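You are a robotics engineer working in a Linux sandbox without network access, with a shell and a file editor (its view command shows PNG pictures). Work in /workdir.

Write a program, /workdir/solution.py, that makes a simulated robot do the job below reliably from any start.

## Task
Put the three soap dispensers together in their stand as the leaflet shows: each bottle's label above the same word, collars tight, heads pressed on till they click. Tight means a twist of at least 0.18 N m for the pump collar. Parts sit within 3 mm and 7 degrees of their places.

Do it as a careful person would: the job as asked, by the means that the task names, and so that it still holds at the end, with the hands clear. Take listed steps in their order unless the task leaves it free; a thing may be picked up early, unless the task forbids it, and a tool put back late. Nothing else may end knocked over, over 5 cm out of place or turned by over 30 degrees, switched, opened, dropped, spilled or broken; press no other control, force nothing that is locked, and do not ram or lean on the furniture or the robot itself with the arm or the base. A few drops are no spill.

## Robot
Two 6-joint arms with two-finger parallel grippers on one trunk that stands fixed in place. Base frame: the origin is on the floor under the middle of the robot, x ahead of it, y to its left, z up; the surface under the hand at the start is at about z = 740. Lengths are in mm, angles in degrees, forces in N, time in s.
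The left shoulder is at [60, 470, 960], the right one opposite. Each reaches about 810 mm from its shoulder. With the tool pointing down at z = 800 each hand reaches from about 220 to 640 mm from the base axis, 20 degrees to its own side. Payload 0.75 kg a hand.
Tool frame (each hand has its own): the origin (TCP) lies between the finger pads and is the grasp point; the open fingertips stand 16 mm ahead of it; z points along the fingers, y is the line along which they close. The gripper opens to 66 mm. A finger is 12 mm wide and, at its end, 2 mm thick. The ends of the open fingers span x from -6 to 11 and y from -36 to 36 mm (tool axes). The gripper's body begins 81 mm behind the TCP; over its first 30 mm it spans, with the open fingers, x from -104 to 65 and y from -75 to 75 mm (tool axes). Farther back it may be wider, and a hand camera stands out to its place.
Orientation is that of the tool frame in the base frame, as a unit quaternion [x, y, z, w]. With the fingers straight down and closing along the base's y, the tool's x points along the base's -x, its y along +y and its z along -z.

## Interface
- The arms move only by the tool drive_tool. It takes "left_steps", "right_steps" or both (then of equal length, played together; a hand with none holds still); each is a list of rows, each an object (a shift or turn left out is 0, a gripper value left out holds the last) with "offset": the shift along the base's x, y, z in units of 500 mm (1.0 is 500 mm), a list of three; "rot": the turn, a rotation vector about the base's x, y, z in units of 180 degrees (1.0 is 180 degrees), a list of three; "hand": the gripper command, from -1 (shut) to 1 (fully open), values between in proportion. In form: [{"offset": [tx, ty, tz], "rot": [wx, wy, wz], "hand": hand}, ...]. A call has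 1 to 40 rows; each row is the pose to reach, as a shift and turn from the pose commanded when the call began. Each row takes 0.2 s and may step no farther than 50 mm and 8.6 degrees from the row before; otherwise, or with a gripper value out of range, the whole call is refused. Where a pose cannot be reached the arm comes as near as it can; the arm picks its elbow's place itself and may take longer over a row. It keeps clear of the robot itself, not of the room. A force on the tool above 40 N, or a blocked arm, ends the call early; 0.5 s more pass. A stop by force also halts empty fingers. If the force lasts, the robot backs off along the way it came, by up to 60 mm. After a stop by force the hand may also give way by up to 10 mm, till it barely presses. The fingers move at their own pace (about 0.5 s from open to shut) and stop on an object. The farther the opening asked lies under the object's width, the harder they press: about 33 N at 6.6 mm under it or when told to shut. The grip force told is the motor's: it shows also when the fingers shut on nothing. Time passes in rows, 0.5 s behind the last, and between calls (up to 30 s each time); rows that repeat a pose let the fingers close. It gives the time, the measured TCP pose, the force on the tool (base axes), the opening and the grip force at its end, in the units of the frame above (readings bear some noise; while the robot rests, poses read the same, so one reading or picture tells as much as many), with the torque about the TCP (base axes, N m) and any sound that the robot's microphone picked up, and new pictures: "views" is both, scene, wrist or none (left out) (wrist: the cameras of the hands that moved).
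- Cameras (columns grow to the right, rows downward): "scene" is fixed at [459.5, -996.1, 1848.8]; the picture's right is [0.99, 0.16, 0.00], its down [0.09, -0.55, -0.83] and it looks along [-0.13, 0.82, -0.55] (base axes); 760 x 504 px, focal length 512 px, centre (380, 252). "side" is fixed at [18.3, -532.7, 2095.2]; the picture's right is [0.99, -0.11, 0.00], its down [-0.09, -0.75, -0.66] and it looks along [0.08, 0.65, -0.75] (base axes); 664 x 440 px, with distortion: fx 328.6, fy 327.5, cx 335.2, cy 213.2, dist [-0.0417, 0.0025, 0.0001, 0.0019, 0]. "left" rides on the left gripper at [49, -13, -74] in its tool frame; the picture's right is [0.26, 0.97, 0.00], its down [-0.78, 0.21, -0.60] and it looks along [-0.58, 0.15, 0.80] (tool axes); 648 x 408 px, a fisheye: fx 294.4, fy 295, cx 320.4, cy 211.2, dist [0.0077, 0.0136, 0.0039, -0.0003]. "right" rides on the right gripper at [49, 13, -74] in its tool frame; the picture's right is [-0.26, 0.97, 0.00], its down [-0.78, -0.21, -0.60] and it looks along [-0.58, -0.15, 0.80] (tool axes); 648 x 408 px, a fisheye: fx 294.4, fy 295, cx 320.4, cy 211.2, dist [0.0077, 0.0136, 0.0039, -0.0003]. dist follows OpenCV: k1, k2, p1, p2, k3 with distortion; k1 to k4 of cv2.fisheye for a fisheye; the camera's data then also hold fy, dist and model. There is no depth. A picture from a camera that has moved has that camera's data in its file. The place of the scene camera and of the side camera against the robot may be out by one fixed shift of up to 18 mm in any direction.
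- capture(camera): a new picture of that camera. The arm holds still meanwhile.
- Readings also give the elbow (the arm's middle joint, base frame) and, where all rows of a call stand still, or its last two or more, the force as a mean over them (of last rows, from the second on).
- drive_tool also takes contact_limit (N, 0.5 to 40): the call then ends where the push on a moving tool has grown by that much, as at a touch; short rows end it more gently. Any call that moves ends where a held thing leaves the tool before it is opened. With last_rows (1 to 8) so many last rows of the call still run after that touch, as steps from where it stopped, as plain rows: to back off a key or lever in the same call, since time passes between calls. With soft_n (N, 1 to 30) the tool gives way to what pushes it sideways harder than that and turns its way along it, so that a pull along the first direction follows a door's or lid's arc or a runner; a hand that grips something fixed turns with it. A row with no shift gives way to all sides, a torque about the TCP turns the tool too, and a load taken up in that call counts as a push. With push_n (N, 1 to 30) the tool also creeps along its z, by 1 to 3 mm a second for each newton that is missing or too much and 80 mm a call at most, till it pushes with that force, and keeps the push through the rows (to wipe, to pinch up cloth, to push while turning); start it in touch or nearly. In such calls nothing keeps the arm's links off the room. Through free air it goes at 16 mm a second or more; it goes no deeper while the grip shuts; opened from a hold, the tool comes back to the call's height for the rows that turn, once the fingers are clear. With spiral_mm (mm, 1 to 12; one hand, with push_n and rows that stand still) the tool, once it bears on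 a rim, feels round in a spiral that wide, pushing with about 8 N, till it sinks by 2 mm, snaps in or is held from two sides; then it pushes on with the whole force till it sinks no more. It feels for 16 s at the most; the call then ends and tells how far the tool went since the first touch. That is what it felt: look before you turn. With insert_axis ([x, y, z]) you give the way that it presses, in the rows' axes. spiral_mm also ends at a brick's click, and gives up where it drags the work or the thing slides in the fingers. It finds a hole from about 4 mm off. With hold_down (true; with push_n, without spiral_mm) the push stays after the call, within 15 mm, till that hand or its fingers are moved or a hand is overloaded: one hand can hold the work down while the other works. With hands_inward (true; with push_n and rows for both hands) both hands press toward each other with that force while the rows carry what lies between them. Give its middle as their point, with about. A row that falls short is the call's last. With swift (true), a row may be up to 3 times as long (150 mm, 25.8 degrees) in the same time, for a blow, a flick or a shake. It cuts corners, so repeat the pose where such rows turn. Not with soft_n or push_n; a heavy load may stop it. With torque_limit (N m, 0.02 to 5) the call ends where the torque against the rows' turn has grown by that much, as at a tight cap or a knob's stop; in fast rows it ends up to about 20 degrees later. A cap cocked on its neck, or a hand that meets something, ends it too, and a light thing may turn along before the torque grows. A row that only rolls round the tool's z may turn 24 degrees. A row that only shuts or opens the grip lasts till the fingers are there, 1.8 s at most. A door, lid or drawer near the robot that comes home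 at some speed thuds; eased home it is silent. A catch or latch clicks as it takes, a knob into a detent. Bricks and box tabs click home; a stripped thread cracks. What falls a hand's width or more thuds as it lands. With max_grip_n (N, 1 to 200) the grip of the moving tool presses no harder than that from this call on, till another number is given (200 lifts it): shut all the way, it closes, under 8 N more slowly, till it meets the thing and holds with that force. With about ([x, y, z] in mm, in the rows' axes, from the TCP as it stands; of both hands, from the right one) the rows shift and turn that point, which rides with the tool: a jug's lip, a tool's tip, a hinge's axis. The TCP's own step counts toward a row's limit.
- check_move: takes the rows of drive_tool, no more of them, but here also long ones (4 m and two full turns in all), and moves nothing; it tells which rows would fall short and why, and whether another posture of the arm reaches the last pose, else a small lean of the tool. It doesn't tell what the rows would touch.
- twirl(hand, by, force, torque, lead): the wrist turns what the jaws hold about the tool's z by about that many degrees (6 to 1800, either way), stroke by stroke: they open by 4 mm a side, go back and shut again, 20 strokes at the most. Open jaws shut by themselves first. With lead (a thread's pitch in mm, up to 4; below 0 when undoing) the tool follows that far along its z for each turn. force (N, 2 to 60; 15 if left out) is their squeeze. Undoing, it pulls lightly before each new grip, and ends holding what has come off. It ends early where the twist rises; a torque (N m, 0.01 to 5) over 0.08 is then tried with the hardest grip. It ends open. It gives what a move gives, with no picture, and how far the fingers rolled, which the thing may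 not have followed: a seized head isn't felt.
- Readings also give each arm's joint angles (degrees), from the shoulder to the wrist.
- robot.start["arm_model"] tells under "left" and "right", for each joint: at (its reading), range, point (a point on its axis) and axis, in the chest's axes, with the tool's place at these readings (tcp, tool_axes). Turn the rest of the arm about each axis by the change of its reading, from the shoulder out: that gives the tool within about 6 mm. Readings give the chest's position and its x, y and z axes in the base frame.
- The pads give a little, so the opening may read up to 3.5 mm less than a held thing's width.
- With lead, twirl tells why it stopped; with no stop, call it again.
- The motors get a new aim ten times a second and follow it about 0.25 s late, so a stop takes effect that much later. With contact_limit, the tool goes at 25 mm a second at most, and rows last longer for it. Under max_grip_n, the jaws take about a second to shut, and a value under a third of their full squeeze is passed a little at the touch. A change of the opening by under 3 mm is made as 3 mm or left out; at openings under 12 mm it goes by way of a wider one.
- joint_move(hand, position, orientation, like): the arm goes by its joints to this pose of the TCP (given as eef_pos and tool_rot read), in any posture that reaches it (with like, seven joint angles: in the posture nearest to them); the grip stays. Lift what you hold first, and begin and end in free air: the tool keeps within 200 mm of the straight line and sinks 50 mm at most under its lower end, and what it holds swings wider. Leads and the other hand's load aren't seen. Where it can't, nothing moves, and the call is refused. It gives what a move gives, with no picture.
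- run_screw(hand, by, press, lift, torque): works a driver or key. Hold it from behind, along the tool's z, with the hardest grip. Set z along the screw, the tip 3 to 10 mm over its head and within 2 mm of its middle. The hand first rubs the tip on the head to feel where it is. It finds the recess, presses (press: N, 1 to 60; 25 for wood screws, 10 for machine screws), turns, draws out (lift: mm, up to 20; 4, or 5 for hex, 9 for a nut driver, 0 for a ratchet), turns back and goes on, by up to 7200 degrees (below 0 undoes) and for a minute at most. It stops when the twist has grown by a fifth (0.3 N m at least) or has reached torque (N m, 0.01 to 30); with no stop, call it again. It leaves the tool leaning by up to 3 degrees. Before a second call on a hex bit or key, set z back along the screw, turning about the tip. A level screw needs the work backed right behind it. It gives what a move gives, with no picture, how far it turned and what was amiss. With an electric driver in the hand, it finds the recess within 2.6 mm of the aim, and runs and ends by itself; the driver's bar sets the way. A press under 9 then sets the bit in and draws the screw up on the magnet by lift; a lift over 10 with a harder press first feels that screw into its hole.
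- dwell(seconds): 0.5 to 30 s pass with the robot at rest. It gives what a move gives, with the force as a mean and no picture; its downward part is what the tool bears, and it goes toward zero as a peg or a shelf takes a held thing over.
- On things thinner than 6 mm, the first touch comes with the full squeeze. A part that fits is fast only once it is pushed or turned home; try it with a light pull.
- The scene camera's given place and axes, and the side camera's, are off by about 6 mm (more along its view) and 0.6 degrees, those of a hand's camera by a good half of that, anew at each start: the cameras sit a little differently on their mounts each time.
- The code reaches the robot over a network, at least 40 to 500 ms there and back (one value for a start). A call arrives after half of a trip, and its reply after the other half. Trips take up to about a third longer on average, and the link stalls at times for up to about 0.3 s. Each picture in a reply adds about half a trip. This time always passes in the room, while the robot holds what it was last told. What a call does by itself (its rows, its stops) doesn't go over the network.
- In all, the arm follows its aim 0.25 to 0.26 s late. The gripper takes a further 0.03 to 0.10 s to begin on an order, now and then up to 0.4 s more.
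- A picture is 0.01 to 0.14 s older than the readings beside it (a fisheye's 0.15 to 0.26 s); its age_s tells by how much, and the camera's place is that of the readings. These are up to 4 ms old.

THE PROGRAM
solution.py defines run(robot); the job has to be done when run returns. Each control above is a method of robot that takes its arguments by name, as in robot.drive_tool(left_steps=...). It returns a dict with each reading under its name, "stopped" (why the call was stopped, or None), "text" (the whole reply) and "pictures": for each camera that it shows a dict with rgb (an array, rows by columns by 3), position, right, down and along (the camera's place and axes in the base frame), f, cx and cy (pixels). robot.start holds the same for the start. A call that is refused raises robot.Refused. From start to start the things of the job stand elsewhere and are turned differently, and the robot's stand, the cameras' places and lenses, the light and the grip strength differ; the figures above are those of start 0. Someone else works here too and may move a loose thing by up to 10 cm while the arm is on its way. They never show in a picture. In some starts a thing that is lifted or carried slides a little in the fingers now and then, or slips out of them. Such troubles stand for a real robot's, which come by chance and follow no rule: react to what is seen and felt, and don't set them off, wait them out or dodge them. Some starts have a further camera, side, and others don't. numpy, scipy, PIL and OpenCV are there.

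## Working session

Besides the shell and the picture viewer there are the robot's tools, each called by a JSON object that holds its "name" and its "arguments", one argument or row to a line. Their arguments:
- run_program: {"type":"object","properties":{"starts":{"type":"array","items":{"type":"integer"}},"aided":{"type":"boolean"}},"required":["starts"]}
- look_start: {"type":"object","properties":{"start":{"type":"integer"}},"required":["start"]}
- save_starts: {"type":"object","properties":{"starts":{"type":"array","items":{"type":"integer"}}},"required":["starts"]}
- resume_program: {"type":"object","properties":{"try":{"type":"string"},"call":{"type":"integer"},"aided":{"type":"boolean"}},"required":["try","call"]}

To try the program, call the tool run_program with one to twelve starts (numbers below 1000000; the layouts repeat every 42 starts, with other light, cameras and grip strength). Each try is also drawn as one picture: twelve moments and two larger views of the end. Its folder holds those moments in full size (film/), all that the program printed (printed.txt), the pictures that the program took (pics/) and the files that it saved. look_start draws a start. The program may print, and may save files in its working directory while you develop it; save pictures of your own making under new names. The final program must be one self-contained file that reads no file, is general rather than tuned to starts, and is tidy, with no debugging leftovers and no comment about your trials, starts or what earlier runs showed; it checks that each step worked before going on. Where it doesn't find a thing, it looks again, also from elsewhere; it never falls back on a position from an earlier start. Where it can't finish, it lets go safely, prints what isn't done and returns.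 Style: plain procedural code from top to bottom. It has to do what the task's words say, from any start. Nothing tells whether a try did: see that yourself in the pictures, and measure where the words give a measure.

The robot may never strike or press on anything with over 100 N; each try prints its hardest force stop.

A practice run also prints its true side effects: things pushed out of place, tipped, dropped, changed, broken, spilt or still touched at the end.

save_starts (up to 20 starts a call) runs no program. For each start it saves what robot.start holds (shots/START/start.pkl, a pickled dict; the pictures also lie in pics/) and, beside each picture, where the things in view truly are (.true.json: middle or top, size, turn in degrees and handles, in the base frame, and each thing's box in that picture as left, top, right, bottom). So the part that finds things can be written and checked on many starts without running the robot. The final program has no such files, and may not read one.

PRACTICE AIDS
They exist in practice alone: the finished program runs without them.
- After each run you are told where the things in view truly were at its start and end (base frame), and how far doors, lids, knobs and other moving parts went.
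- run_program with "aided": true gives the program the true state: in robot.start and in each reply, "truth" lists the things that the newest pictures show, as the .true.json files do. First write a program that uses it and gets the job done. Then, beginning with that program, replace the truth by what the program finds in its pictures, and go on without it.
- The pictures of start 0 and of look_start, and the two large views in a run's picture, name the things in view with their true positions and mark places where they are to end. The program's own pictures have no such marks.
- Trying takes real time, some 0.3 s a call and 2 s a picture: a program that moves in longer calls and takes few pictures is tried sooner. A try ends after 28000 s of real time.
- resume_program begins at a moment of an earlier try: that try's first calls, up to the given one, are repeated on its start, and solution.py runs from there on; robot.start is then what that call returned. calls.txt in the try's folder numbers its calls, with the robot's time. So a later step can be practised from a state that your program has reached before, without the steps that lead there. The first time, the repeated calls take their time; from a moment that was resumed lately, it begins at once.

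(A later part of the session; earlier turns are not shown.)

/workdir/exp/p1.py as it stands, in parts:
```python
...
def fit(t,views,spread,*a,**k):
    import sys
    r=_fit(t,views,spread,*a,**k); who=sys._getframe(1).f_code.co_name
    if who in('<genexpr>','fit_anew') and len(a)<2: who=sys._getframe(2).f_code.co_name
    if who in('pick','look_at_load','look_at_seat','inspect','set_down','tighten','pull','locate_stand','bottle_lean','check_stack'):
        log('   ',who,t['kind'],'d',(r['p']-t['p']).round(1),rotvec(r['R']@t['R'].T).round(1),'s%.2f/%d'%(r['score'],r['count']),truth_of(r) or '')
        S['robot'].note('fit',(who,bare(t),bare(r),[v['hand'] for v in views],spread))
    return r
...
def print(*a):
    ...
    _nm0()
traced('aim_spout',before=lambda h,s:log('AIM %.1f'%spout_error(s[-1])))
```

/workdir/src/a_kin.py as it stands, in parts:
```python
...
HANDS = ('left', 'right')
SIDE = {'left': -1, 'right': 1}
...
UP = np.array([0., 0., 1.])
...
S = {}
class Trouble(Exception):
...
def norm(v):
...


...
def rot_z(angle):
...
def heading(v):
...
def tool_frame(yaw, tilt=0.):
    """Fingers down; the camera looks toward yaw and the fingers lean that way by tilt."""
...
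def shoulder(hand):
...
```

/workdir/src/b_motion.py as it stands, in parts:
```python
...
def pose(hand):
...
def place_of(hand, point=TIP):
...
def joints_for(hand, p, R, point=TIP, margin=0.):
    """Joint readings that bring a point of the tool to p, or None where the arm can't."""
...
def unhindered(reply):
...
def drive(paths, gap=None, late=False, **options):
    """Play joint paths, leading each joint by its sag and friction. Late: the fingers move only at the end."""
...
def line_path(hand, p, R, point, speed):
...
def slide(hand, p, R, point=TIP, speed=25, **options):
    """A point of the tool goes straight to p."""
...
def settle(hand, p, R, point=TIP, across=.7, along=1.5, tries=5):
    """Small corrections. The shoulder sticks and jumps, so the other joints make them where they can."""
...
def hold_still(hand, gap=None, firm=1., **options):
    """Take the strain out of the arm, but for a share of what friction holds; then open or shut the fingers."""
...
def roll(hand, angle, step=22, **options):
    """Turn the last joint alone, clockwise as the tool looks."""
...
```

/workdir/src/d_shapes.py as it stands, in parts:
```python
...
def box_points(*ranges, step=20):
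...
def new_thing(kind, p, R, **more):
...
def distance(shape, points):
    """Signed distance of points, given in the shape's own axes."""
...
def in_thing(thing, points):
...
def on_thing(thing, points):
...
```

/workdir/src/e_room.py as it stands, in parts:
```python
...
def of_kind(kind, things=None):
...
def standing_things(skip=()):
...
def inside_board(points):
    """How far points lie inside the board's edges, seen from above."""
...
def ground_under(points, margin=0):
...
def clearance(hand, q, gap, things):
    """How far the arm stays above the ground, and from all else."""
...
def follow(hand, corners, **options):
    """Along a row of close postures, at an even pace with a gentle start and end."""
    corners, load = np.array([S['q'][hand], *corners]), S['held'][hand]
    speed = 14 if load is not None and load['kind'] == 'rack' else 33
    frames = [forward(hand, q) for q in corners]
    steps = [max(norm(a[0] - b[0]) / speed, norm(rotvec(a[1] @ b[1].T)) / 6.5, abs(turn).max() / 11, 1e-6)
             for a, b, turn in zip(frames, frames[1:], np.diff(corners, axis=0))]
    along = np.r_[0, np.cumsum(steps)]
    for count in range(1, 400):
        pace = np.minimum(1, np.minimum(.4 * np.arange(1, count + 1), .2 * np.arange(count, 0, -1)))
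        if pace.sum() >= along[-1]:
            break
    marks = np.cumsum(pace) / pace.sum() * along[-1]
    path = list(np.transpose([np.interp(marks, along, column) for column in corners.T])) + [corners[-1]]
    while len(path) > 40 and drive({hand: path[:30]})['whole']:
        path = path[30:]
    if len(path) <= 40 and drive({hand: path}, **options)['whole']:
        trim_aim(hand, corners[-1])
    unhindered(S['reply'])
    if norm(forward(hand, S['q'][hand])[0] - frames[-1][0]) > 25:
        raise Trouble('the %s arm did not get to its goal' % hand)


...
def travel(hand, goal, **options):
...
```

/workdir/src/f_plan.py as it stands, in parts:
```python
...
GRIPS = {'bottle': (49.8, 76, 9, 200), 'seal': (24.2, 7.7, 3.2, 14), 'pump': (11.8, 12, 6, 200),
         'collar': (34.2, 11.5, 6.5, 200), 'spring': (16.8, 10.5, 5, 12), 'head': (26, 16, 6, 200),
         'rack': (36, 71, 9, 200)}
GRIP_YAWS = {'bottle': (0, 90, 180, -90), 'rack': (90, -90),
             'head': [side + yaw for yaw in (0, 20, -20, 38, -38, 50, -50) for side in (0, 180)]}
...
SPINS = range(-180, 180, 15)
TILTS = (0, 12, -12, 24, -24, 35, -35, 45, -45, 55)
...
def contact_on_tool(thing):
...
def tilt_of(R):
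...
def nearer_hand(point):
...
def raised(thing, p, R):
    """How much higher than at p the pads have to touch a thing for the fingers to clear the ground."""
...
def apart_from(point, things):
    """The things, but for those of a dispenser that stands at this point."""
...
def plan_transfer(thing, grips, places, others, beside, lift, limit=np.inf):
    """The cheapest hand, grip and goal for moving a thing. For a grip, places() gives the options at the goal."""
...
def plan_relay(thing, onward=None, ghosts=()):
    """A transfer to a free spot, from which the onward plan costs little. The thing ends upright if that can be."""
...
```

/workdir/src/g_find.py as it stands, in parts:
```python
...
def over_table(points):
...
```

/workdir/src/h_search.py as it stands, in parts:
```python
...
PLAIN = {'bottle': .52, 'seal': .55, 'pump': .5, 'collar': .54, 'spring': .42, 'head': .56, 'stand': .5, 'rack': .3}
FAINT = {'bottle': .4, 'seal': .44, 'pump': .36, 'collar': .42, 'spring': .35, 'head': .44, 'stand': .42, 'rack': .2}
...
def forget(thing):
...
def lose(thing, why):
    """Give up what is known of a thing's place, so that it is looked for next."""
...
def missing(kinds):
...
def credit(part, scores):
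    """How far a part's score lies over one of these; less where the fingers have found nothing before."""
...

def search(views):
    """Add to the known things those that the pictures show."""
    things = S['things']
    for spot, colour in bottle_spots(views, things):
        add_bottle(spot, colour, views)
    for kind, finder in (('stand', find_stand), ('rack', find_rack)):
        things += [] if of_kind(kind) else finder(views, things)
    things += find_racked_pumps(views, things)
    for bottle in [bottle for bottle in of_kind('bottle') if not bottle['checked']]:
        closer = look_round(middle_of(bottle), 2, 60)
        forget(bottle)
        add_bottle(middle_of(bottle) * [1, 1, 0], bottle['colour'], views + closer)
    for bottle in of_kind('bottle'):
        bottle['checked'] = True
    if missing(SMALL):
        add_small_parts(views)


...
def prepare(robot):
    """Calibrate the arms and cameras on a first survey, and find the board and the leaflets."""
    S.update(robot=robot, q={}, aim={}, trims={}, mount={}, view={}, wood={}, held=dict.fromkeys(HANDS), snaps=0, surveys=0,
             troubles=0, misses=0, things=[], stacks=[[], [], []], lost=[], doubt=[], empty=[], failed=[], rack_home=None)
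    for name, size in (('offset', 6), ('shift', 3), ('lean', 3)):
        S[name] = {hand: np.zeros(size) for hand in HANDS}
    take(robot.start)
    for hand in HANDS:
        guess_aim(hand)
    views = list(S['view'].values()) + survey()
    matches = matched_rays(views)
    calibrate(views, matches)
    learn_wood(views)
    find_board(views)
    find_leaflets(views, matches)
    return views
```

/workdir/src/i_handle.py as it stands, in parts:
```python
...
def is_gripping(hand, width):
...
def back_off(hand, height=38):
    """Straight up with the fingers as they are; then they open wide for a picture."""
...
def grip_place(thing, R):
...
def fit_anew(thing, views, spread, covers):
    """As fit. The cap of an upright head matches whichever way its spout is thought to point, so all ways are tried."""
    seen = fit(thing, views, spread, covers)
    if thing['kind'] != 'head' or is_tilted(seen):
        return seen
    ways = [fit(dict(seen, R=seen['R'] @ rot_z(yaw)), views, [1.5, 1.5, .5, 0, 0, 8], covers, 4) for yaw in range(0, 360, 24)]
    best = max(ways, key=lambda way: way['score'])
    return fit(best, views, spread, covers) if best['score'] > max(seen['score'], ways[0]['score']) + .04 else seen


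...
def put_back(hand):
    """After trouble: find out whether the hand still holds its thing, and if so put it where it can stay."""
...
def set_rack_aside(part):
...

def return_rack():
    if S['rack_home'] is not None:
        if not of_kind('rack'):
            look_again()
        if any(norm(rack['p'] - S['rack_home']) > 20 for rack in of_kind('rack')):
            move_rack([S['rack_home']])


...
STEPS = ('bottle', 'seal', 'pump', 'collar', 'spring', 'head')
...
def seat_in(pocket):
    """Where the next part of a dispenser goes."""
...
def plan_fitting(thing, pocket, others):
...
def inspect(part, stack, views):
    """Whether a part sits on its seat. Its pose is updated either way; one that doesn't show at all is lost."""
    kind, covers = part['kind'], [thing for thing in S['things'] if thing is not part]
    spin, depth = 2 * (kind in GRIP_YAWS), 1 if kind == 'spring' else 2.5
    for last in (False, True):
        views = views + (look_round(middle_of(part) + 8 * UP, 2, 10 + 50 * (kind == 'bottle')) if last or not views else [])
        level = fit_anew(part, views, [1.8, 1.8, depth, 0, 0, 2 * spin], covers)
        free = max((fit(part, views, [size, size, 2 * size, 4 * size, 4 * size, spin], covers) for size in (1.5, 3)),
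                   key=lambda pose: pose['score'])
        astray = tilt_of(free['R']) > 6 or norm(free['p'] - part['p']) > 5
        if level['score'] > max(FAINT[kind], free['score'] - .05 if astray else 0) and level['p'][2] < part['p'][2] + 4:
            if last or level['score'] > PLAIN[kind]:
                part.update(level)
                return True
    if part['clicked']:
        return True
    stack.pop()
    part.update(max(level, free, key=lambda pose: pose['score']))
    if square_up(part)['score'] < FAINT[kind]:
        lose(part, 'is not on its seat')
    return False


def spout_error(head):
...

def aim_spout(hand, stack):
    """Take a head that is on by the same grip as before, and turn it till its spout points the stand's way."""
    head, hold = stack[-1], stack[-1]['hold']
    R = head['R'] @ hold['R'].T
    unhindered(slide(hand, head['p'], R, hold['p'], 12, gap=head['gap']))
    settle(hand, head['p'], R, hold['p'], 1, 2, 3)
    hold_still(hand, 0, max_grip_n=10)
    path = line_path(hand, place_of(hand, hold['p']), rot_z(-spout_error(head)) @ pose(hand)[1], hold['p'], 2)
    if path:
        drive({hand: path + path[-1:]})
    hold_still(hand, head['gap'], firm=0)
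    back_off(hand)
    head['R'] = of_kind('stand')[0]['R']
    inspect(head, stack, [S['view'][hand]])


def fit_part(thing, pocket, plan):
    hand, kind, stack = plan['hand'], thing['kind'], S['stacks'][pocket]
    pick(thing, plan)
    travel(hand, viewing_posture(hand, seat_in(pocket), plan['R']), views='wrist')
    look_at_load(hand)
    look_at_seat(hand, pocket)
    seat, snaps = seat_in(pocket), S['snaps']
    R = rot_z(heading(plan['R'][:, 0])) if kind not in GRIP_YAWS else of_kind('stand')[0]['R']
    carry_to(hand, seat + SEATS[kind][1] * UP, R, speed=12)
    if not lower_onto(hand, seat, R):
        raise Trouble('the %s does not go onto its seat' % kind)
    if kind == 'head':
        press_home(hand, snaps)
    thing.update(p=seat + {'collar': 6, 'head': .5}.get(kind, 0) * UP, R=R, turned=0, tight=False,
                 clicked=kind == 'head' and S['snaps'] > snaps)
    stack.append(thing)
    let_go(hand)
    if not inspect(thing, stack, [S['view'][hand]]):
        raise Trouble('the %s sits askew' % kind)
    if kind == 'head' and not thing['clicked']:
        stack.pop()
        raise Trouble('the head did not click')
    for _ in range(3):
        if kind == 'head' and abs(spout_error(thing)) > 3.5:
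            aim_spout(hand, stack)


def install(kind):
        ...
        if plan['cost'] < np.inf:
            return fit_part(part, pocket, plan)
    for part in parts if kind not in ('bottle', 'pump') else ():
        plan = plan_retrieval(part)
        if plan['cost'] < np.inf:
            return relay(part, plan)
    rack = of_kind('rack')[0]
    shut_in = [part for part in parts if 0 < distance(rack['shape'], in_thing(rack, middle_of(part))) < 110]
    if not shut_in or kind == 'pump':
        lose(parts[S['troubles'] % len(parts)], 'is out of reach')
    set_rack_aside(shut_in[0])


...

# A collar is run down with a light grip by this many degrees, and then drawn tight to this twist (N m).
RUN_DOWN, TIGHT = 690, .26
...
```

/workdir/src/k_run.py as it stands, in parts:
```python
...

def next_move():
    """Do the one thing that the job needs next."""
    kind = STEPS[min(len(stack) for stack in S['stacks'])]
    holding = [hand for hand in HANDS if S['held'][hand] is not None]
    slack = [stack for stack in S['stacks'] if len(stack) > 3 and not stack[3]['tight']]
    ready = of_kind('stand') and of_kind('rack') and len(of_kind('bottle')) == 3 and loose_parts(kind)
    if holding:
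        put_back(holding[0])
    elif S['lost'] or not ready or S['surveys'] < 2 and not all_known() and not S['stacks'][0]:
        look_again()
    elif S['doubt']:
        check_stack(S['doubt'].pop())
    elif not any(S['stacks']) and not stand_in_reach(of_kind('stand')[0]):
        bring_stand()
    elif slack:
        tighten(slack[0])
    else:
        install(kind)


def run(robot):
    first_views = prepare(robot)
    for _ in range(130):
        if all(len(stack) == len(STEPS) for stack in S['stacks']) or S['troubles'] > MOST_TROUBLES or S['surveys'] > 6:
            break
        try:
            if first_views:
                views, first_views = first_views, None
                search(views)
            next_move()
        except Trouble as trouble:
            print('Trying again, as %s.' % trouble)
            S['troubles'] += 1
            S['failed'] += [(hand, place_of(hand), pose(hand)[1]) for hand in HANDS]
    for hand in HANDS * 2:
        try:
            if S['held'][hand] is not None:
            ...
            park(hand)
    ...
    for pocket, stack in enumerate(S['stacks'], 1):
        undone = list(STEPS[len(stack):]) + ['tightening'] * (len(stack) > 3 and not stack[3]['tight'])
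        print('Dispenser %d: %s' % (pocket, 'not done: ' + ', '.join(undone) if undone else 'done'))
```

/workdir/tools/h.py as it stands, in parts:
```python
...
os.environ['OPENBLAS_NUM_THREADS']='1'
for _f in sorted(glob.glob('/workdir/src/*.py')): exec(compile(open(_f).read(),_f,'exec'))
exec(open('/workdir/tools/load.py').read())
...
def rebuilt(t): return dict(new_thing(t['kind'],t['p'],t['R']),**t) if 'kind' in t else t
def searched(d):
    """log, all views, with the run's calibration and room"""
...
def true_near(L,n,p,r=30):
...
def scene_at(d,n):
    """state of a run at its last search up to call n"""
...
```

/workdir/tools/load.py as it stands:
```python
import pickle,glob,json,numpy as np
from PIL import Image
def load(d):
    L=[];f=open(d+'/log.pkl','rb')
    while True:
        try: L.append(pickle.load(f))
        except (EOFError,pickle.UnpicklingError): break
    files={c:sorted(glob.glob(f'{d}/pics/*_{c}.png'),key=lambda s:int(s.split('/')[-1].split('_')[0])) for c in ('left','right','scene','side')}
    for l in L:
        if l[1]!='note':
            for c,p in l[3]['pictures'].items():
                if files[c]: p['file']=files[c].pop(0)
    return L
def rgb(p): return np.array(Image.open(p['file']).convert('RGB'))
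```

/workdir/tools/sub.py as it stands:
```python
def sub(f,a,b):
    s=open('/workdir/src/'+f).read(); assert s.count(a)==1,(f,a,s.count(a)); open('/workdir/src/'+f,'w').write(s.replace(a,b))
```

```bash
cd /workdir; cat > /tmp/fp.py <<'EOF'
exec(open('/workdir/tools/h.py').read())
# score of the NEXT part on an empty seat, in the views that inspect used for the part below
NEXT={'bottle':('seal',100.6),'seal':('pump',9),'pump':('collar',-5.6),'collar':('spring',18),'spring':('head',15.5)}
res={}
for d in sys.argv[1:]:
    L,V=searched(d); done=set(); placed=[]
    for l in L:
        if l[1]=='note' and l[2]=='fit' and (l[3][0]=='inspect' and l[3][1]['kind']!='collar' or l[3][0]=='tighten') and l[3][1]['kind'] in NEXT and l[0] not in done:
            done.add(l[0]); who,t,r,hands,spread=l[3]; r=rebuilt(r); k,dz=NEXT[r['kind']]
            if who=='tighten' and r['p'][2]>866: continue
            placed=[x for x in placed if not(x['kind']==r['kind'] and norm(x['p']-r['p'])<20)]+[r]
            v=[x for x in V if x['n']<=l[0]][-len(hands):]
            g=fit(new_thing(k,r['p']+dz*UP,r['R']),v,[1.8,1.8,1 if k=='spring' else 2.5,0,0,0],placed)
            res.setdefault(k,[]).append(round(g['score'],2))
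for k,v in res.items(): print(k,'PLAIN',PLAIN[k],'FAINT',FAINT[k],np.sort(v)[::-1])
EOF
python /tmp/fp.py runs/023_start12{19,20,21,22,23} > /tmp/o1.txt & python /tmp/fp.py runs/023_start12{26,29,47,49,35} > /tmp/o2.txt; wait; cat /tmp/o1.txt /tmp/o2.txt; for k in seal pump collar spring head bottle; do echo $k; grep -h "inspect $k" runs/02[23]*/dev.txt | awk '!s[$1 $2]++' | grep -o " s0\.[0-9]*" | sort | uniq -c | awk '{printf "%s:%s ",$2,$1}'; echo; done
```

```text
seal PLAIN 0.55 FAINT 0.44 [0.71 0.69 0.65 0.64 0.63 0.62 0.58 0.58 0.57 0.55 0.51 0.48 0.46 0.4  0.  ]
pump PLAIN 0.5 FAINT 0.36 [0.57 0.56 0.56 0.55 0.55 0.55 0.49 0.49 0.47 0.45 0.44 0.37 0.33 0.32 0.31]
collar PLAIN 0.54 FAINT 0.42 [0.45 0.44 0.42 0.41 0.4  0.4  0.39 0.38 0.35 0.34 0.3  0.29 0.28 0.27 0.24]
spring PLAIN 0.42 FAINT 0.35 [0.61 0.43 0.38 0.33 0.33 0.32 0.28 0.27 0.26 0.26 0.25 0.24 0.23 0.23 0.18]
head PLAIN 0.56 FAINT 0.44 [0.37 0.27 0.26 0.24 0.23 0.22 0.22 0.21 0.21 0.2  0.2  0.2  0.2  0.2  0.2  0.2  0.19 0.18 0.18 0.17 0.17 0.17 0.16 0.15]
seal PLAIN 0.55 FAINT 0.44 [0.69 0.67 0.66 0.66 0.66 0.65 0.64 0.62 0.62 0.58 0.54 0.54 0.53 0.46 0.  ]
pump PLAIN 0.5 FAINT 0.36 [0.71 0.69 0.62 0.54 0.52 0.51 0.5  0.47 0.47 0.46 0.46 0.43 0.43 0.42 0.39]
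collar PLAIN 0.54 FAINT 0.42 [0.42 0.42 0.42 0.41 0.41 0.4  0.4  0.39 0.37 0.33 0.33 0.3  0.3  0.29 0.24 0.24]
spring PLAIN 0.42 FAINT 0.35 [0.47 0.46 0.38 0.38 0.36 0.34 0.33 0.32 0.29 0.28 0.21 0.21 0.19 0.18 0.18 0.17]
head PLAIN 0.56 FAINT 0.44 [0.38 0.35 0.26 0.24 0.24 0.24 0.22 0.22 0.21 0.2  0.19 0.19 0.19 0.18 0.18 0.17 0.17 0.16 0.15 0.15 0.14 0.14 0.12 0.12]
seal
s0.62:2 s0.63:1 s0.64:5 s0.66:5 s0.67:4 s0.68:4 s0.69:1 s0.70:2 s0.73:1 s0.74:3 s0.75:3 s0.76:8 s0.77:11 s0.78:4 s0.79:2 s0.80:4 s0.81:6 s0.82:3 s0.83:2 
pump
s0.47:2 s0.49:1 s0.50:2 s0.53:1 s0.54:3 s0.55:3 s0.56:4 s0.57:4 s0.58:9 s0.59:5 s0.60:6 s0.61:5 s0.62:5 s0.63:3 s0.64:7 s0.65:2 s0.66:4 s0.67:4 s0.68:1 s0.69:1 s0.70:1 
collar
s0.20:1 s0.21:1 s0.57:2 s0.58:3 s0.59:5 s0.60:7 s0.61:4 s0.62:6 s0.63:7 s0.64:8 s0.65:8 s0.66:6 s0.67:3 s0.68:1 s0.69:2 s0.70:3 s0.71:3 s0.72:2 s0.74:1 s0.78:1 
spring
s0.36:1 s0.37:1 s0.38:2 s0.39:2 s0.41:1 s0.42:2 s0.43:1 s0.44:1 s0.45:1 s0.47:5 s0.48:4 s0.49:7 s0.50:6 s0.51:4 s0.52:7 s0.53:7 s0.54:8 s0.55:8 s0.56:6 s0.57:4 s0.58:4 s0.59:3 s0.60:3 s0.61:4 s0.62:4 s0.63:2 s0.64:3 s0.65:3 s0.66:1 s0.69:1 s0.70:1 
head
s0.26:1 s0.27:1 s0.45:1 s0.46:1 s0.47:3 s0.48:1 s0.49:1 s0.51:5 s0.52:3 s0.53:4 s0.54:5 s0.55:2 s0.56:2 s0.57:3 s0.58:1 s0.59:3 s0.60:2 s0.61:9 s0.62:11 s0.63:5 s0.64:7 s0.65:7 s0.66:9 s0.67:8 s0.68:2 s0.69:1 
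bottle
s0.57:1 s0.58:2 s0.59:1 s0.60:4 s0.61:4 s0.62:5 s0.63:5 s0.64:6 s0.65:2 s0.66:12 s0.67:3 s0.68:6 s0.69:4 s0.70:6 s0.71:5 s0.72:4 s0.73:1 s0.75:1 
```

```bash
cd /workdir; cat > /tmp/ed.py <<'EOF'
exec(open('/workdir/tools/sub.py').read())
f='i_handle.py'
sub(f,'''    ways = [fit(dict(seen, R=seen['R'] @ rot_z(yaw)), views, [1.5, 1.5, .5, 0, 0, 8], covers, 4) for yaw in range(0, 360, 24)]
    best = max(ways, key=lambda way: way['score'])
    return fit(best, views, spread, covers) if best['score'] > max(seen['score'], ways[0]['score']) + .04 else seen
''','''    ways = [fit(dict(seen, R=seen['R'] @ rot_z(yaw)), views, np.zeros(6), covers, 0) for yaw in range(0, 360, 4)]
    scores = np.array([way['score'] for way in ways])
    peaks = np.argsort(-scores * (scores >= ndimage.maximum_filter1d(scores, 3, mode='wrap')))[:5]
    best = max((fit(ways[k], views, [1.2, 1.2, 1, 0, 0, 2.5], covers) for k in peaks), key=lambda way: way['score'])
    return best if best['score'] > seen['score'] + .03 else seen
''')
sub(f,'''        free = max((fit(part, views, [size, size, 2 * size, 4 * size, 4 * size, spin], covers) for size in (1.5, 3)),
                   key=lambda pose: pose['score'])
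''','''        free = level
        for size in (1.5, 3):
            seen = fit(part, views, [size, size, 2 * size, 4 * size, 4 * size, spin], covers)
            # An outline that is mostly hidden matches too easily.
            seen['score'] -= .25 * max(0, 1 - seen['count'] / max(level['count'], 1))
            free = seen if seen['score'] > free['score'] else free
''')
sub(f,'''    stack.pop()
    part.update(max(level, free, key=lambda pose: pose['score']))
''','''    S['unseated'].append((stack, dict(stack.pop())))
    part.update(free)
''')
s=open('/workdir/src/'+f).read()
a=s.index("def aim_spout"); b=s.index("def fit_part")
s=s[:a]+'''def points_astray(stack):
    return len(stack) == len(STEPS) and abs(spout_error(stack[-1])) > min(3.5 + stack[-1]['turns'], 6)


def aim_spout(stack):
    """Take a head that is on, and turn it till its spout points the stand's way."""
    head, stand, others = stack[-1], of_kind('stand')[0], standing_things([stack[-1]])

    def places(held, grip):
        return [(0, head['p'] + held['contact'], stand['R'] @ grip)]
    plan = plan_transfer(head, planned_grips, places, others, apart_from(head['p'], others), 45)
    if plan['cost'] == np.inf:
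        raise Trouble('no arm can turn the head')
    head.update(plan['pinch'], turns=head['turns'] + 1)
    hand, point, R = plan['hand'], contact_on_tool(head), head['R'] @ plan['grip']
    travel(hand, joints_for(hand, grip_place(head, R) + 45 * UP, R, point), gap=66, views='wrist')
    inspect(head, stack, [S['view'][hand]], False)
    unhindered(slide(hand, grip_place(head, R), R, point, 12, gap=head['gap']))
    settle(hand, grip_place(head, R), R, point, 1, 2, 3)
    hold_still(hand, 0, max_grip_n=10)
    path = line_path(hand, place_of(hand, point), rot_z(-spout_error(head)) @ pose(hand)[1], point, 2)
    if path and is_gripping(hand, head['width']):
        drive({hand: path + path[-1:]})
        head['R'] = stand['R']
    hold_still(hand, head['gap'], firm=0)
    back_off(hand)
    inspect(head, stack, [S['view'][hand]])


'''+s[b:]
s=s.replace("    inspect(head, stack, [S['view'][hand]], False)\n","""    seen = fit_anew(head, [S['view'][hand]], [2, 2, 1, 0, 0, 2], others)
    if seen['score'] > FAINT['head']:
        head.update(seen)
""")
open('/workdir/src/'+f,'w').write(s)
sub(f,'''    for _ in range(3):
        if kind == 'head' and abs(spout_error(thing)) > 3.5:
            aim_spout(hand, stack)
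''','')
sub(f,"turned=0, tight=False,","turned=0, tight=False, turns=0,")
s=open('/workdir/src/'+f).read()
a=s.index("# A collar is run down with"); 
s=s[:a]+'''# A collar is run down with a light grip by this many degrees. Then it is drawn up to the higher of these twists (N m);
# the lower one will do if the fingers slip.
RUN_DOWN, TIGHT, TIGHT_ENOUGH = 690, .26, .2
THREAD = 3 / 360
FINGER_ENDS = np.array([0, 0, 16.])


def twist_felt(hand):
    return -np.dot(S['reply'][hand + '_wrist_torque'], pose(hand)[1][:, 2])


def turn_collar(hand, collar, angle, step, **options):
    before = S['q'][hand][5]
    reply = roll(hand, angle, step, **options)
    collar['turned'] += SIDE[hand] * (S['q'][hand][5] - before)
    return reply['stopped']


def draw_tight(hand, collar):
    """Turn slowly till the twist rises, and then bit by bit till it is enough or falls again."""
    turn_collar(hand, collar, 6, 1.6)
    friction = np.clip(twist_felt(hand), 0, .1)
    most = twist_felt(hand) - friction
    if most < .1 and not turn_collar(hand, collar, 70, 2, torque_limit=.2):
        return False
    for _ in range(6):
        if most > TIGHT or not is_gripping(hand, GRIPS['collar'][0]):
            break
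        turn_collar(hand, collar, 2, 1.1)
        if most > max(TIGHT_ENOUGH, twist_felt(hand) - friction + .03):
            break
        most = max(most, twist_felt(hand) - friction)
    return most > TIGHT_ENOUGH


def collar_rim(stack):
    """Where the fingers' ends go on a collar, which sinks as it is turned."""
    return np.r_[stack[3]['p'][:2], stack[0]['p'][2] + 106.5 - min(6, THREAD * stack[3]['turned'])]


def upright(hand):
    return tool_frame(heading(-pose(hand)[1][:, 0]))


def look_at_collar(hand, stack):
    """Measure a collar from above. Where its bottle has jammed aslant in the pocket, that is drawn upright first."""
    collar, covers = stack[3], standing_things([stack[3]])
    for _ in range(3):
        near, far = (fit(dict(collar, p=collar_rim(stack) - 2.5 * UP), [S['view'][hand]], spread, covers)
                     for spread in ([2.5, 2.5, 1.5, 0, 0, 0], [9, 9, 2, 4, 4, 0]))
        seen = far if far['score'] > near['score'] + .08 else near
        if seen['score'] < FAINT['collar'] or norm((seen['p'] - collar['p'])[:2]) < 5.5:
            break
        unhindered(slide(hand, np.r_[seen['p'][:2], collar_rim(stack)[2]], upright(hand), FINGER_ENDS, 12, gap=54))
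        hold_still(hand, 0, max_grip_n=8)
        slide(hand, collar_rim(stack), upright(hand), FINGER_ENDS, 3)
        hold_still(hand, 54, firm=0)
        back_off(hand)
    if near['score'] < FAINT['collar']:
        S['doubt'].append([other is stack for other in S['stacks']].index(True))
        raise Trouble('the collar does not show where it was')
    collar.update(near)


def tighten(stack):
    collar = stack[3]
    hand = nearer_hand(collar['p'])
    over = joints_for(hand, collar_rim(stack) + 38 * UP, tool_frame(heading(collar['p'] - shoulder(hand))), FINGER_ENDS, -5)
    travel(hand, None if over is None else np.r_[over[:5], 0], gap=66, views='wrist')
    look_at_collar(hand, stack)
    unhindered(slide(hand, collar_rim(stack), upright(hand), FINGER_ENDS, 12, gap=54))
    for _ in range(12):
        light = min(232, RUN_DOWN - collar['turned'])
        firm = light < 25
        roll(hand, -SIDE[hand] * S['q'][hand][5] - (25 if firm else light / 2))
        settle(hand, collar_rim(stack), upright(hand), FINGER_ENDS + [2.5 * firm, 0, 0], 1, 2.5, 3)
        hold_still(hand, 0, max_grip_n=200 if firm else 15)
        if is_gripping(hand, GRIPS['collar'][0]):
            if firm:
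                collar['tight'] = draw_tight(hand, collar)
            elif turn_collar(hand, collar, light, 22, torque_limit=.15):
                collar['turned'] = max(collar['turned'], RUN_DOWN - 232)
        gripping = is_gripping(hand, GRIPS['collar'][0])
        hold_still(hand, 54, firm=0)
        if collar['tight'] or not gripping:
            break
    roll(hand, -SIDE[hand] * S['q'][hand][5])
    back_off(hand)
    look_at_collar(hand, stack)
    if not collar['tight']:
        raise Trouble('the collar has not come tight')
'''
open('/workdir/src/'+f,'w').write(s)
sub('e_room.py','path = path[30:]','path = path[29:]')
sub('h_search.py','''    things = S['things']
    for spot, colour in bottle_spots''','''    things = S['things']
    find_on_seats(views)
    for spot, colour in bottle_spots''')
sub('h_search.py','''def search(views):''','''def find_on_seats(views):
    """A collar or a spring that seemed to have left its seat may be there after all."""
    for stack, part in S['unseated']:
        if part['kind'] in missing(['collar', 'spring']) and len(stack) == STEPS.index(part['kind']):
            seen = fit(part, views, [2, 2, 1.5, 0, 0, 0], S['things'])
            if credit(seen, PLAIN) > .03:
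                S['things'].append(seen)
                stack.append(seen)


def search(views):''')
sub('h_search.py',"failed=[], rack_home=None)","failed=[], unseated=[],\n             rack_home=None)")
f='k_run.py'
sub(f,'''def next_move():
    """Do the one thing that the job needs next."""
    kind = STEPS[min(len(stack) for stack in S['stacks'])]
    holding = [hand for hand in HANDS if S['held'][hand] is not None]
    slack = [stack for stack in S['stacks'] if len(stack) > 3 and not stack[3]['tight']]
''','''def is_slack(stack):
    return len(stack) > 3 and not stack[3]['tight']


def undone(stack):
    return list(STEPS[len(stack):]) + ['tightening'] * is_slack(stack) + ['turning the spout'] * points_astray(stack)


def next_move():
    """Do the one thing that the job needs next."""
    kind = STEPS[min(len(stack) for stack in S['stacks']) % len(STEPS)]
    holding = [hand for hand in HANDS if S['held'][hand] is not None]
    slack, astray = (list(filter(test, S['stacks'])) for test in (is_slack, points_astray))
''')
sub(f,'''        put_back(holding[0])
''','''        put_back(holding[0])
    elif astray:
        aim_spout(astray[0])
''')
sub(f,"if all(len(stack) == len(STEPS) for stack in S['stacks']) or","if not any(map(undone, S['stacks'])) or")
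sub(f,'''        undone = list(STEPS[len(stack):]) + ['tightening'] * (len(stack) > 3 and not stack[3]['tight'])
        print('Dispenser %d: %s' % (pocket, 'not done: ' + ', '.join(undone) if undone else 'done'))''','''        print('Dispenser %d: %s' % (pocket, 'not done: ' + ', '.join(undone(stack)) if undone(stack) else 'done'))''')
EOF
python /tmp/ed.py; sed -i "s/traced('aim_spout',before=lambda h,s:/traced('aim_spout',before=lambda s:/; s/'bottle_lean'/'look_at_collar','aim_spout','find_on_seats'/" exp/p1.py
cat > /tmp/d.py <<'EOF'
exec(open('/workdir/tools/h.py').read())
d='/workdir/runs/023_start1227'; L=scene_at(d,10**6)
for t in S['things']: print(t['kind'],t['p'].round(1),round(heading(t['R'][:,0])),round(tilt_of(t['R'])),round(t.get('score',0),2), (true_near(L,30,t['p']) or {}).get('centre'))
print(S['board']['p'],heading(S['board']['R'][:,0]),S['leaflets'],S['offset'])
EOF
python /tmp/d.py
```

```text
bottle [330.3  51.4 762.9] -178 0 0.67 None
bottle [333.  -38.3 763.2] -179 0 0.63 None
bottle [ 336.5 -129.1  762.5] -179 0 0.64 [350.0, -106.0, 762.0]
stand [333.1 -38.9 750.6] -179 0 0.52 None
rack [ 545.2 -177.6  749.1] 0 0 0.58 [547.0, -179.0, 816.0]
pump [333.4 -39.  874.1] 31 0 0.65 None
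pump [ 335.4 -129.   874.3] -134 0 0.59 [350.0, -106.0, 762.0]
pump [331.9  51.7 874.6] 31 0 0.66 None
seal [329.9  52.  864.2] -44 0 0.8 None
seal [333.2 -38.9 864.7] -59 0 0.82 None
seal [ 334.6 -129.6  866.8] 166 0 0.68 [350.0, -106.0, 762.0]
head [ 455.2 -263.8  748.7] 101 0 0.67 None
collar [333.5 -39.3 858.7] -104 0 0.69 None
head [ 417.3 -378.7  736.9] 0 0 0.6 None
collar [331.9  50.3 860.5] -59 0 0.68 None
spring [333.   50.2 878.1] -29 0 0.48 None
head [595.9  42.  748.2] 50 0 0.61 [605.0, 49.0, 762.0]
spring [335.5 -39.1 877. ] 31 0 0.49 None
spring [601.7 -39.5 750.8] 0 0 0.4 [605.0, -40.0, 760.0]
collar [ 337.3 -128.8  860.3] 46 0 0.64 [350.0, -106.0, 762.0]
[447.28 113.23 748.69] -0.5585957341185326 (array([668.28, 111.52, 736.69]), array([-0.87,  0.  ,  0.5 ])) {'left': array([ 1.24,  0.57, -0.28, -3.63,  0.26, -0.15]), 'right': array([-1.07,  0.47, -0.33,  3.12,  1.03, -0.69])}
```

```bash
cd /workdir; cat > /tmp/d.py <<'EOF'
exec(open('/workdir/tools/h.py').read())
d='/workdir/runs/023_start1227'; L=scene_at(d,10**6)
sp=[t for t in of_kind('spring') if t['p'][0]>500][0]
def why2(t,others):
    for h in HANDS:
        for tilt in TILTS:
            best=None
            held=dict(t,contact=GRIPS[t['kind']][1]*UP,width=GRIPS[t['kind']][0],gap=GRIPS[t['kind']][0]+14,rough=False); c=on_thing(held,held['contact'])
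            for yaw in GRIP_YAWS.get(t['kind'],SPINS):
                R=t['R']@tool_frame(yaw,tilt); r=raised(held,c,R); q=joints_for(h,c+r*UP,R,contact_on_tool(t),2); q2=joints_for(h,c+r*UP+45*UP,R,contact_on_tool(t),2)
                if q is None or q2 is None: continue
                a,b=clearance(h,q,held['gap'],others); a2,b2=clearance(h,q2,66,others); k=min(b,b2,8)-r
                if best is None or k>best[0]: best=k,'%s tilt %d yaw %d raised %.1f ground %.1f beside %.1f %.1f q3 %.0f q5 %.0f'%(h[0],tilt,yaw,r,a,b,b2,q[2],q[4])
            if best: print('   ',best[1])
why2(sp,standing_things([sp])); print('no things'); why2(sp,[])
print('rack'); rack=of_kind('rack')[0]; why2(rack,standing_things([rack]))
S['rack_home']=None
import types
def move_rack(goals): print(len(goals),np.array(goals).round()[:40])
set_rack_aside(sp)
EOF
python /tmp/d.py; for r in runs/0[12]*start*; do s=${r##*start}; if [ $((s % 42)) = 9 ]; then echo $r; grep -E "(FIT|RELAY) (spring|rack|head) \[(5[89]|6)|RELAY rack|Disp" $r/dev.txt | cut -c1-170; fi; done
```

```text
    r tilt 35 yaw 30 raised 0.0 ground 5.1 beside -6.9 1.8 q3 48 q5 34
    r tilt -35 yaw -150 raised 0.0 ground 6.5 beside -4.3 13.7 q3 51 q5 32
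    r tilt 45 yaw 0 raised 0.0 ground 4.8 beside -5.6 -2.0 q3 41 q5 46
    r tilt -45 yaw -180 raised 0.0 ground 6.6 beside -7.9 -0.9 q3 43 q5 45
    r tilt 55 yaw 0 raised 0.0 ground 4.8 beside -6.5 -2.1 q3 50 q5 42
no things
    r tilt 35 yaw 15 raised 0.0 ground 5.1 beside 30.0 30.0 q3 42 q5 42
    r tilt -35 yaw -165 raised 0.0 ground 6.5 beside 30.0 30.0 q3 44 q5 41
    r tilt 45 yaw 0 raised 0.0 ground 4.8 beside 30.0 30.0 q3 41 q5 46
    r tilt -45 yaw -180 raised 0.0 ground 6.6 beside 30.0 30.0 q3 43 q5 45
    r tilt 55 yaw 0 raised 0.0 ground 4.8 beside 30.0 30.0 q3 50 q5 42
rack
    r tilt 0 yaw 90 raised 0.0 ground 62.4 beside 30.0 30.0 q3 50 q5 76
    r tilt 12 yaw 90 raised 0.0 ground 61.3 beside 30.0 30.0 q3 61 q5 65
    r tilt -12 yaw 90 raised 0.0 ground 61.8 beside 30.0 30.0 q3 34 q5 91
    r tilt 24 yaw 90 raised 0.0 ground 60.7 beside 30.0 30.0 q3 69 q5 58
    r tilt -24 yaw -90 raised 0.0 ground 61.7 beside 30.0 30.0 q3 70 q5 57
    r tilt 35 yaw 90 raised 0.0 ground 60.6 beside 30.0 30.0 q3 75 q5 54
    r tilt -35 yaw -90 raised 0.0 ground 62.0 beside 30.0 30.0 q3 75 q5 54
    r tilt 45 yaw 90 raised 0.0 ground 60.8 beside 30.0 30.0 q3 78 q5 55
    r tilt -45 yaw -90 raised 0.0 ground 62.5 beside 30.0 30.0 q3 79 q5 55
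    r tilt 55 yaw 90 raised 0.0 ground 61.3 beside 30.0 30.0 q3 80 q5 58
39 [[443. 163. 749.]
 [469. 163. 749.]
 [494. 163. 749.]
 [520. 163. 749.]
 [443. 191. 749.]
 [469. 191. 749.]
 [494. 191. 749.]
 [520. 191. 749.]
 [545. 191. 749.]
 [316. 218. 749.]
 [342. 218. 749.]
 [367. 218. 749.]
 [393. 218. 749.]
 [418. 218. 749.]
 [443. 218. 749.]
 [469. 218. 749.]
 [494. 218. 749.]
 [520. 218. 749.]
 [545. 218. 749.]
 [316. 245. 749.]
 [342. 245. 749.]
 [367. 245. 749.]
 [393. 245. 749.]
 [418. 245. 749.]
 [443. 245. 749.]
 [469. 245. 749.]
 [494. 245. 749.]
 [520. 245. 749.]
 [545. 245. 749.]
 [316. 272. 749.]
 [342. 272. 749.]
 [367. 272. 749.]
 [393. 272. 749.]
 [418. 272. 749.]
 [443. 272. 749.]
 [469. 272. 749.]
 [494. 272. 749.]
 [520. 272. 749.]
 [545. 272. 749.]]
runs/017_start1059
508 2054s ## Dispenser 1: not done: spring, head
508 2054s ## Dispenser 2: not done: spring, head
508 2054s ## Dispenser 3: not done: collar, spring, head
runs/023_start1227
390 980s ## Dispenser 1: not done: head
390 980s ## Dispenser 2: not done: head
390 980s ## Dispenser 3: not done: spring, head
```

```bash
cd /workdir; grep -n "def over_table" -A6 src/g_find.py; cat > /tmp/ed.py <<'EOF'
exec(open('/workdir/tools/sub.py').read())
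f='i_handle.py'
s=open('/workdir/src/'+f).read()
a=s.index("def move_rack"); b=s.index("def return_rack")
s=s[:a]+'''def move_rack(goals):
    """Carry the pumps' rack to the handiest of some goals (cost, place), if it can be. Pumps that ride along are looked for anew."""
    rack = of_kind('rack')[0]
    riders = [pump for pump in of_kind('pump') if distance(rack['shape'], in_thing(rack, pump['p'])) < 8]

    def places(held, grip):
        return [(cost, p + held['contact'], rack['R'] @ grip) for cost, p in goals]
    plan = plan_transfer(rack, planned_grips, places, standing_things([rack]), standing_things([rack, *riders]), 45)
    if plan['cost'] == np.inf:
        return False
    for pump in riders:
        forget(pump)
    S['lost'] += [plan['p']] if riders else []
    S['rack_home'] = rack['p'] if S['rack_home'] is None else S['rack_home']
    relay(rack, plan)
    return True


def set_rack_aside(part):
    """Move the rack to a level, free place that leaves more room on the hand's way to a part."""
    rack, goals = of_kind('rack')[0], []
    lane = np.linspace(part['p'], part['p'] - [150, 0, 0], 6)
    taken = np.vstack([on_thing(thing, thing['skin']) for thing in S['things'] if thing['kind'] not in ('rack', 'pump')])

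    def gap(ghost, points):
        return distance(ghost['shape'], in_thing(ghost, points) * [1, 1, 0]).min()
    for shift in box_points((-280, 0), (-450, 450), (0, 0), step=20)[::2]:
        ghost = dict(rack, p=(rack['p'] + shift) * [1, 1, 0] + ground_under(rack['p'] + shift) * UP)
        skin = on_thing(ghost, ghost['skin'])
        level = inside_board(skin).min() > -10 or inside_board(skin).max() < -15 and over_table(skin).all()
        if level and gap(ghost, taken) > 15 and gap(ghost, lane) > gap(rack, lane) + 20:
            goals.append((norm(shift) / 10 + max(0, 90 - gap(ghost, lane)), ghost['p']))
    return move_rack(goals)


'''+s[b:]
open('/workdir/src/'+f,'w').write(s)
sub(f,'''        if any(norm(rack['p'] - S['rack_home']) > 20 for rack in of_kind('rack')):
            move_rack([S['rack_home']])
''','''        if any(norm(rack['p'] - S['rack_home']) > 20 for rack in of_kind('rack')) and not move_rack([(0, S['rack_home'])]):
            raise Trouble('the rack cannot be put back')
''')
sub(f,'''    if not shut_in or kind == 'pump':
        lose(parts[S['troubles'] % len(parts)], 'is out of reach')
    set_rack_aside(shut_in[0])
''','''    if not (shut_in and kind != 'pump' and set_rack_aside(shut_in[0])):
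        lose(parts[S['troubles'] % len(parts)], 'is out of reach')
''')
EOF
python /tmp/ed.py; cat > /tmp/d.py <<'EOF'
exec(open('/workdir/tools/h.py').read())
d='/workdir/runs/023_start1227'; L=scene_at(d,10**6)
sp=[t for t in of_kind('spring') if t['p'][0]>500][0]; S.update(rack_home=None,lost=[])
def relay(t,plan): print('relay',plan['hand'],plan['cost'],plan['p']); t['p']=plan['p']
t0=time.time(); print(set_rack_aside(sp),time.time()-t0)
p=plan_fitting(sp,2,standing_things([sp])); print(p['cost'],p.get('hand')); p=plan_relay(sp); print(p['cost'],p.get('p'))
S['stacks'][2].append(dict(sp,p=seat_in(2))); forget(sp)
hd=[t for t in of_kind('head') if t['p'][0]>550][0]
print([plan_fitting(hd,k,standing_things([hd]))['cost'] for k in range(3)],plan_relay(hd)['cost'])
EOF
python /tmp/d.py; grep -l "RELAY rack" runs/0*/dev.txt | sed 's/.*start//; s/\/.*//' | awk '{printf "%s(%d) ",$1,$1%42}'
```

```text
115:def over_table(points):
116-    return pixel_values(S['table'], ((points - AREA[0, 0]) / CELL)[..., 1::-1])
117-
118-
119-def find_stand(views, known):
120-    """The stand, with its x axis toward the words, and the colour of each pocket's word."""
121-    level = S['board']['p'][2]
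relay right 18.724669681097378 [ 545.24 -236.27  748.69]
True 0.2771179676055908
73.24328543800068 right
74.27816251151995 [ 389.68 -253.02  748.69]
[np.float64(138.0257688455964), inf, inf] 114.93815729232433
1093(1) 1109(17) 1116(24) 1120(28) 1127(35) 1128(36) 1151(17) 1204(28) 1219(1) 
```

```bash
cd /workdir; cat tools/mock.py | head -70; ls /tmp/scene*.pkl | tr '\n' ' '
```

```text
import sys,os,pickle,copy,time
os.environ['OPENBLAS_NUM_THREADS']='1'
import glob
for _f in sorted(glob.glob('/workdir/src/*.py'))+['/workdir/tools/devlog.py','/workdir/exp/dev.py']: exec(compile(open(_f).read(),_f,'exec'))
W=[]; EV=[]
def sag_and_friction(h,q): return np.zeros(6),np.zeros(6)
GIVE=np.zeros(6)
def keep_view(h,p): S['view'][h]=dict(hand=h,tool=pose(h),eye=place_of(h,S['mount'][h][0]))
def true_of(t,r=14):
    c=[w for w in W if w['kind']==t['kind'] and norm(middle_of(w)-middle_of(t))<r]
    return min(c,key=lambda w:norm(middle_of(w)-middle_of(t))) if c else None
def fit(t,views,spread,covers=(),rounds=7,axes=None):
    w=true_of(t)
    if w is None: return dict(t,score=.1,count=100)
    R=w['R'] if t['kind'] in('bottle','head','stand') else rot(unit(np.cross(t['R'][:,2],w['R'][:,2]))*np.degrees(np.arccos(np.clip(t['R'][:,2]@w['R'][:,2],-1,1))))@t['R']
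    if t['kind']=='spring' and t['R'][:,2]@w['R'][:,2]<0: R=t['R']
    return dict(t,p=middle_of(w)-R@t['middle'],R=R,score=.65,count=100)
def read_label(b,v): b['label']=np.array([1.,0,0,0])
def search(views):
    for w in W:
        if not any(true_of(t) is w for t in S['things']):
            t=dict(w,score=.6,label=np.array([1.,0,0,0])); S['things'].append(square_up(t) if t['kind'] not in('stand','rack') else t)
def prepare(robot):
    S.update(robot=robot, q={}, aim={}, trims=dict.fromkeys(HANDS,0), mount={}, view={}, wood={}, held=dict.fromkeys(HANDS), snaps=0, surveys=1,troubles=0, misses=0, things=[], stacks=[[], [], []], lost=[], doubt=[], empty=[], failed=[], rack_home=None)
    for name, size in (('offset', 6), ('shift', 3), ('lean', 3)): S[name] = {hand: np.zeros(size) for hand in HANDS}
    S.update({k:SC[k] for k in('board','leaflets','table')}); S['mount']={h:(np.array([49,13.*SIDE[h],-74]),None) for h in HANDS}
    take(robot.start); S['aim']=dict(S['q']); return [1]
def press_home(h,s): S['snaps']+=1; true_of(dict(S['held'][h],p=place_of(h,S['held'][h]['hold']['p'])))['snap']=1
class M:
    class Refused(Exception): pass
    def __init__(s):
        s.c={'left':(np.array([330,60,1000.]),tool_frame(-10)),'right':(np.array([400,-330,960.]),tool_frame(-20,20))}; s.o=dict(clock=0,pictures={},text='',stopped=None); s.held={}; s.turn=0; s.worst={}
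        for h in HANDS: s.o.update({h+'_eef_pos':list(s.c[h][0]),h+'_tool_rot':list(Rotation.from_matrix(s.c[h][1]).as_quat()),h+'_opening':66.})
        s.start=dict(s.o)
    def hit(s,what,v):
        if v<0 and v<s.worst.get(what,0)-1: s.worst[what]=v; log('   COLLISION',what,'%.1f'%v); EV.append('%s %.0f@%d'%(what,v,S['robot'].n))
    def drive_tool(s,views=None,**kw):
        o=dict(s.o,pictures={},stopped=None,text='')
        for h in HANDS:
            rows=kw.get(h+'_steps')
            if not rows: continue
            assert 1<=len(rows)<=40,len(rows); p0,R0=s.c[h]; n=len(rows); o[h+'_wrist_torque']=[0,0,0]
            for r in rows:
                p,R=p0+500*np.array(r['offset']),rot(180*np.array(r['rot']))@R0; a=rotvec(R@s.c[h][1].T)
                assert norm(p-s.c[h][0])<50 and (norm(a)<8.6 or norm(a)<24 and norm(np.cross(a,R[:,2]))<.5),(norm(p-s.c[h][0]),a)
                s.c[h]=p,R; w=s.held.get(h); q=inverse(h,p,R)
                if np.any(q<JOINT_LOW-7) or np.any(q>JOINT_HIGH+7): s.hit('joint',-np.maximum(JOINT_LOW-q,q-JOINT_HIGH).max())
                if w is not None:
                    follow_tool(w,p,R)
                    if w['kind']=='collar' and w.get('on'):
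                        w['tw']=w.get('tw',0)-a[2]; w['p']=w['on']-UP*min(6,w['tw']/120); w['R']=np.eye(3)
                        if w['tw']>728:
                            o[h+'_wrist_torque']=[0,0,(w['tw']-728)*.1]
                            if 'torque_limit' in kw: o['stopped']='torque'; break
                    else:
                        sk=on_thing(w,w['skin']); s.hit('load-ground',over_ground(sk).min()+3); s.hit('load-leaflet',from_leaflets(sk).min()+6)
                        for u in W:
                            if u is not w and not(norm((u['p']-w['p'])[:2])<6 or w["kind"]=="pump" and u['kind']=='rack'): s.hit('%s-%s'%(w['kind'],u['kind']),distance(u['shape'],in_thing(u,sk)).min()+1)
                if 'hand' in r:
                    gap=33*(r['hand']+1)
                    if gap==0 and w is None:
                        import sys as _s
                        f=_s._getframe()
                        while f.f_code.co_name not in('pick','pull','tighten','aim_spout'): f=f.f_back
                        t=f.f_locals[{'pick':'thing','pull':'stand','tighten':'collar','aim_spout':'head'}[f.f_code.co_name]]; w=true_of(t)
                        if w is not None: s.held[h]=w; keep_hold(w,p,R); gap=t['width']-1 if w['kind']!='stand' else 38 if abs(in_thing(w,p)[1])<90 else 19
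                    elif gap==0: gap=o[h+'_opening']
                    elif w is not None:
                        del s.held[h]
                        if w['kind']=='stand': pass
/tmp/scene0.pkl /tmp/scene1.pkl /tmp/scene10.pkl /tmp/scene11.pkl /tmp/scene12.pkl /tmp/scene13.pkl /tmp/scene15.pkl /tmp/scene17.pkl /tmp/scene18.pkl /tmp/scene2.pkl /tmp/scene21.pkl /tmp/scene22.pkl /tmp/scene24.pkl /tmp/scene28.pkl /tmp/scene29.pkl /tmp/scene3.pkl /tmp/scene30.pkl /tmp/scene31.pkl /tmp/scene32.pkl /tmp/scene33.pkl /tmp/scene35.pkl /tmp/scene36.pkl /tmp/scene37.pkl /tmp/scene39.pkl /tmp/scene4.pkl /tmp/scene40.pkl /tmp/scene41.pkl /tmp/scene5.pkl /tmp/scene6.pkl /tmp/scene7.pkl /tmp/scene8.pkl 
```

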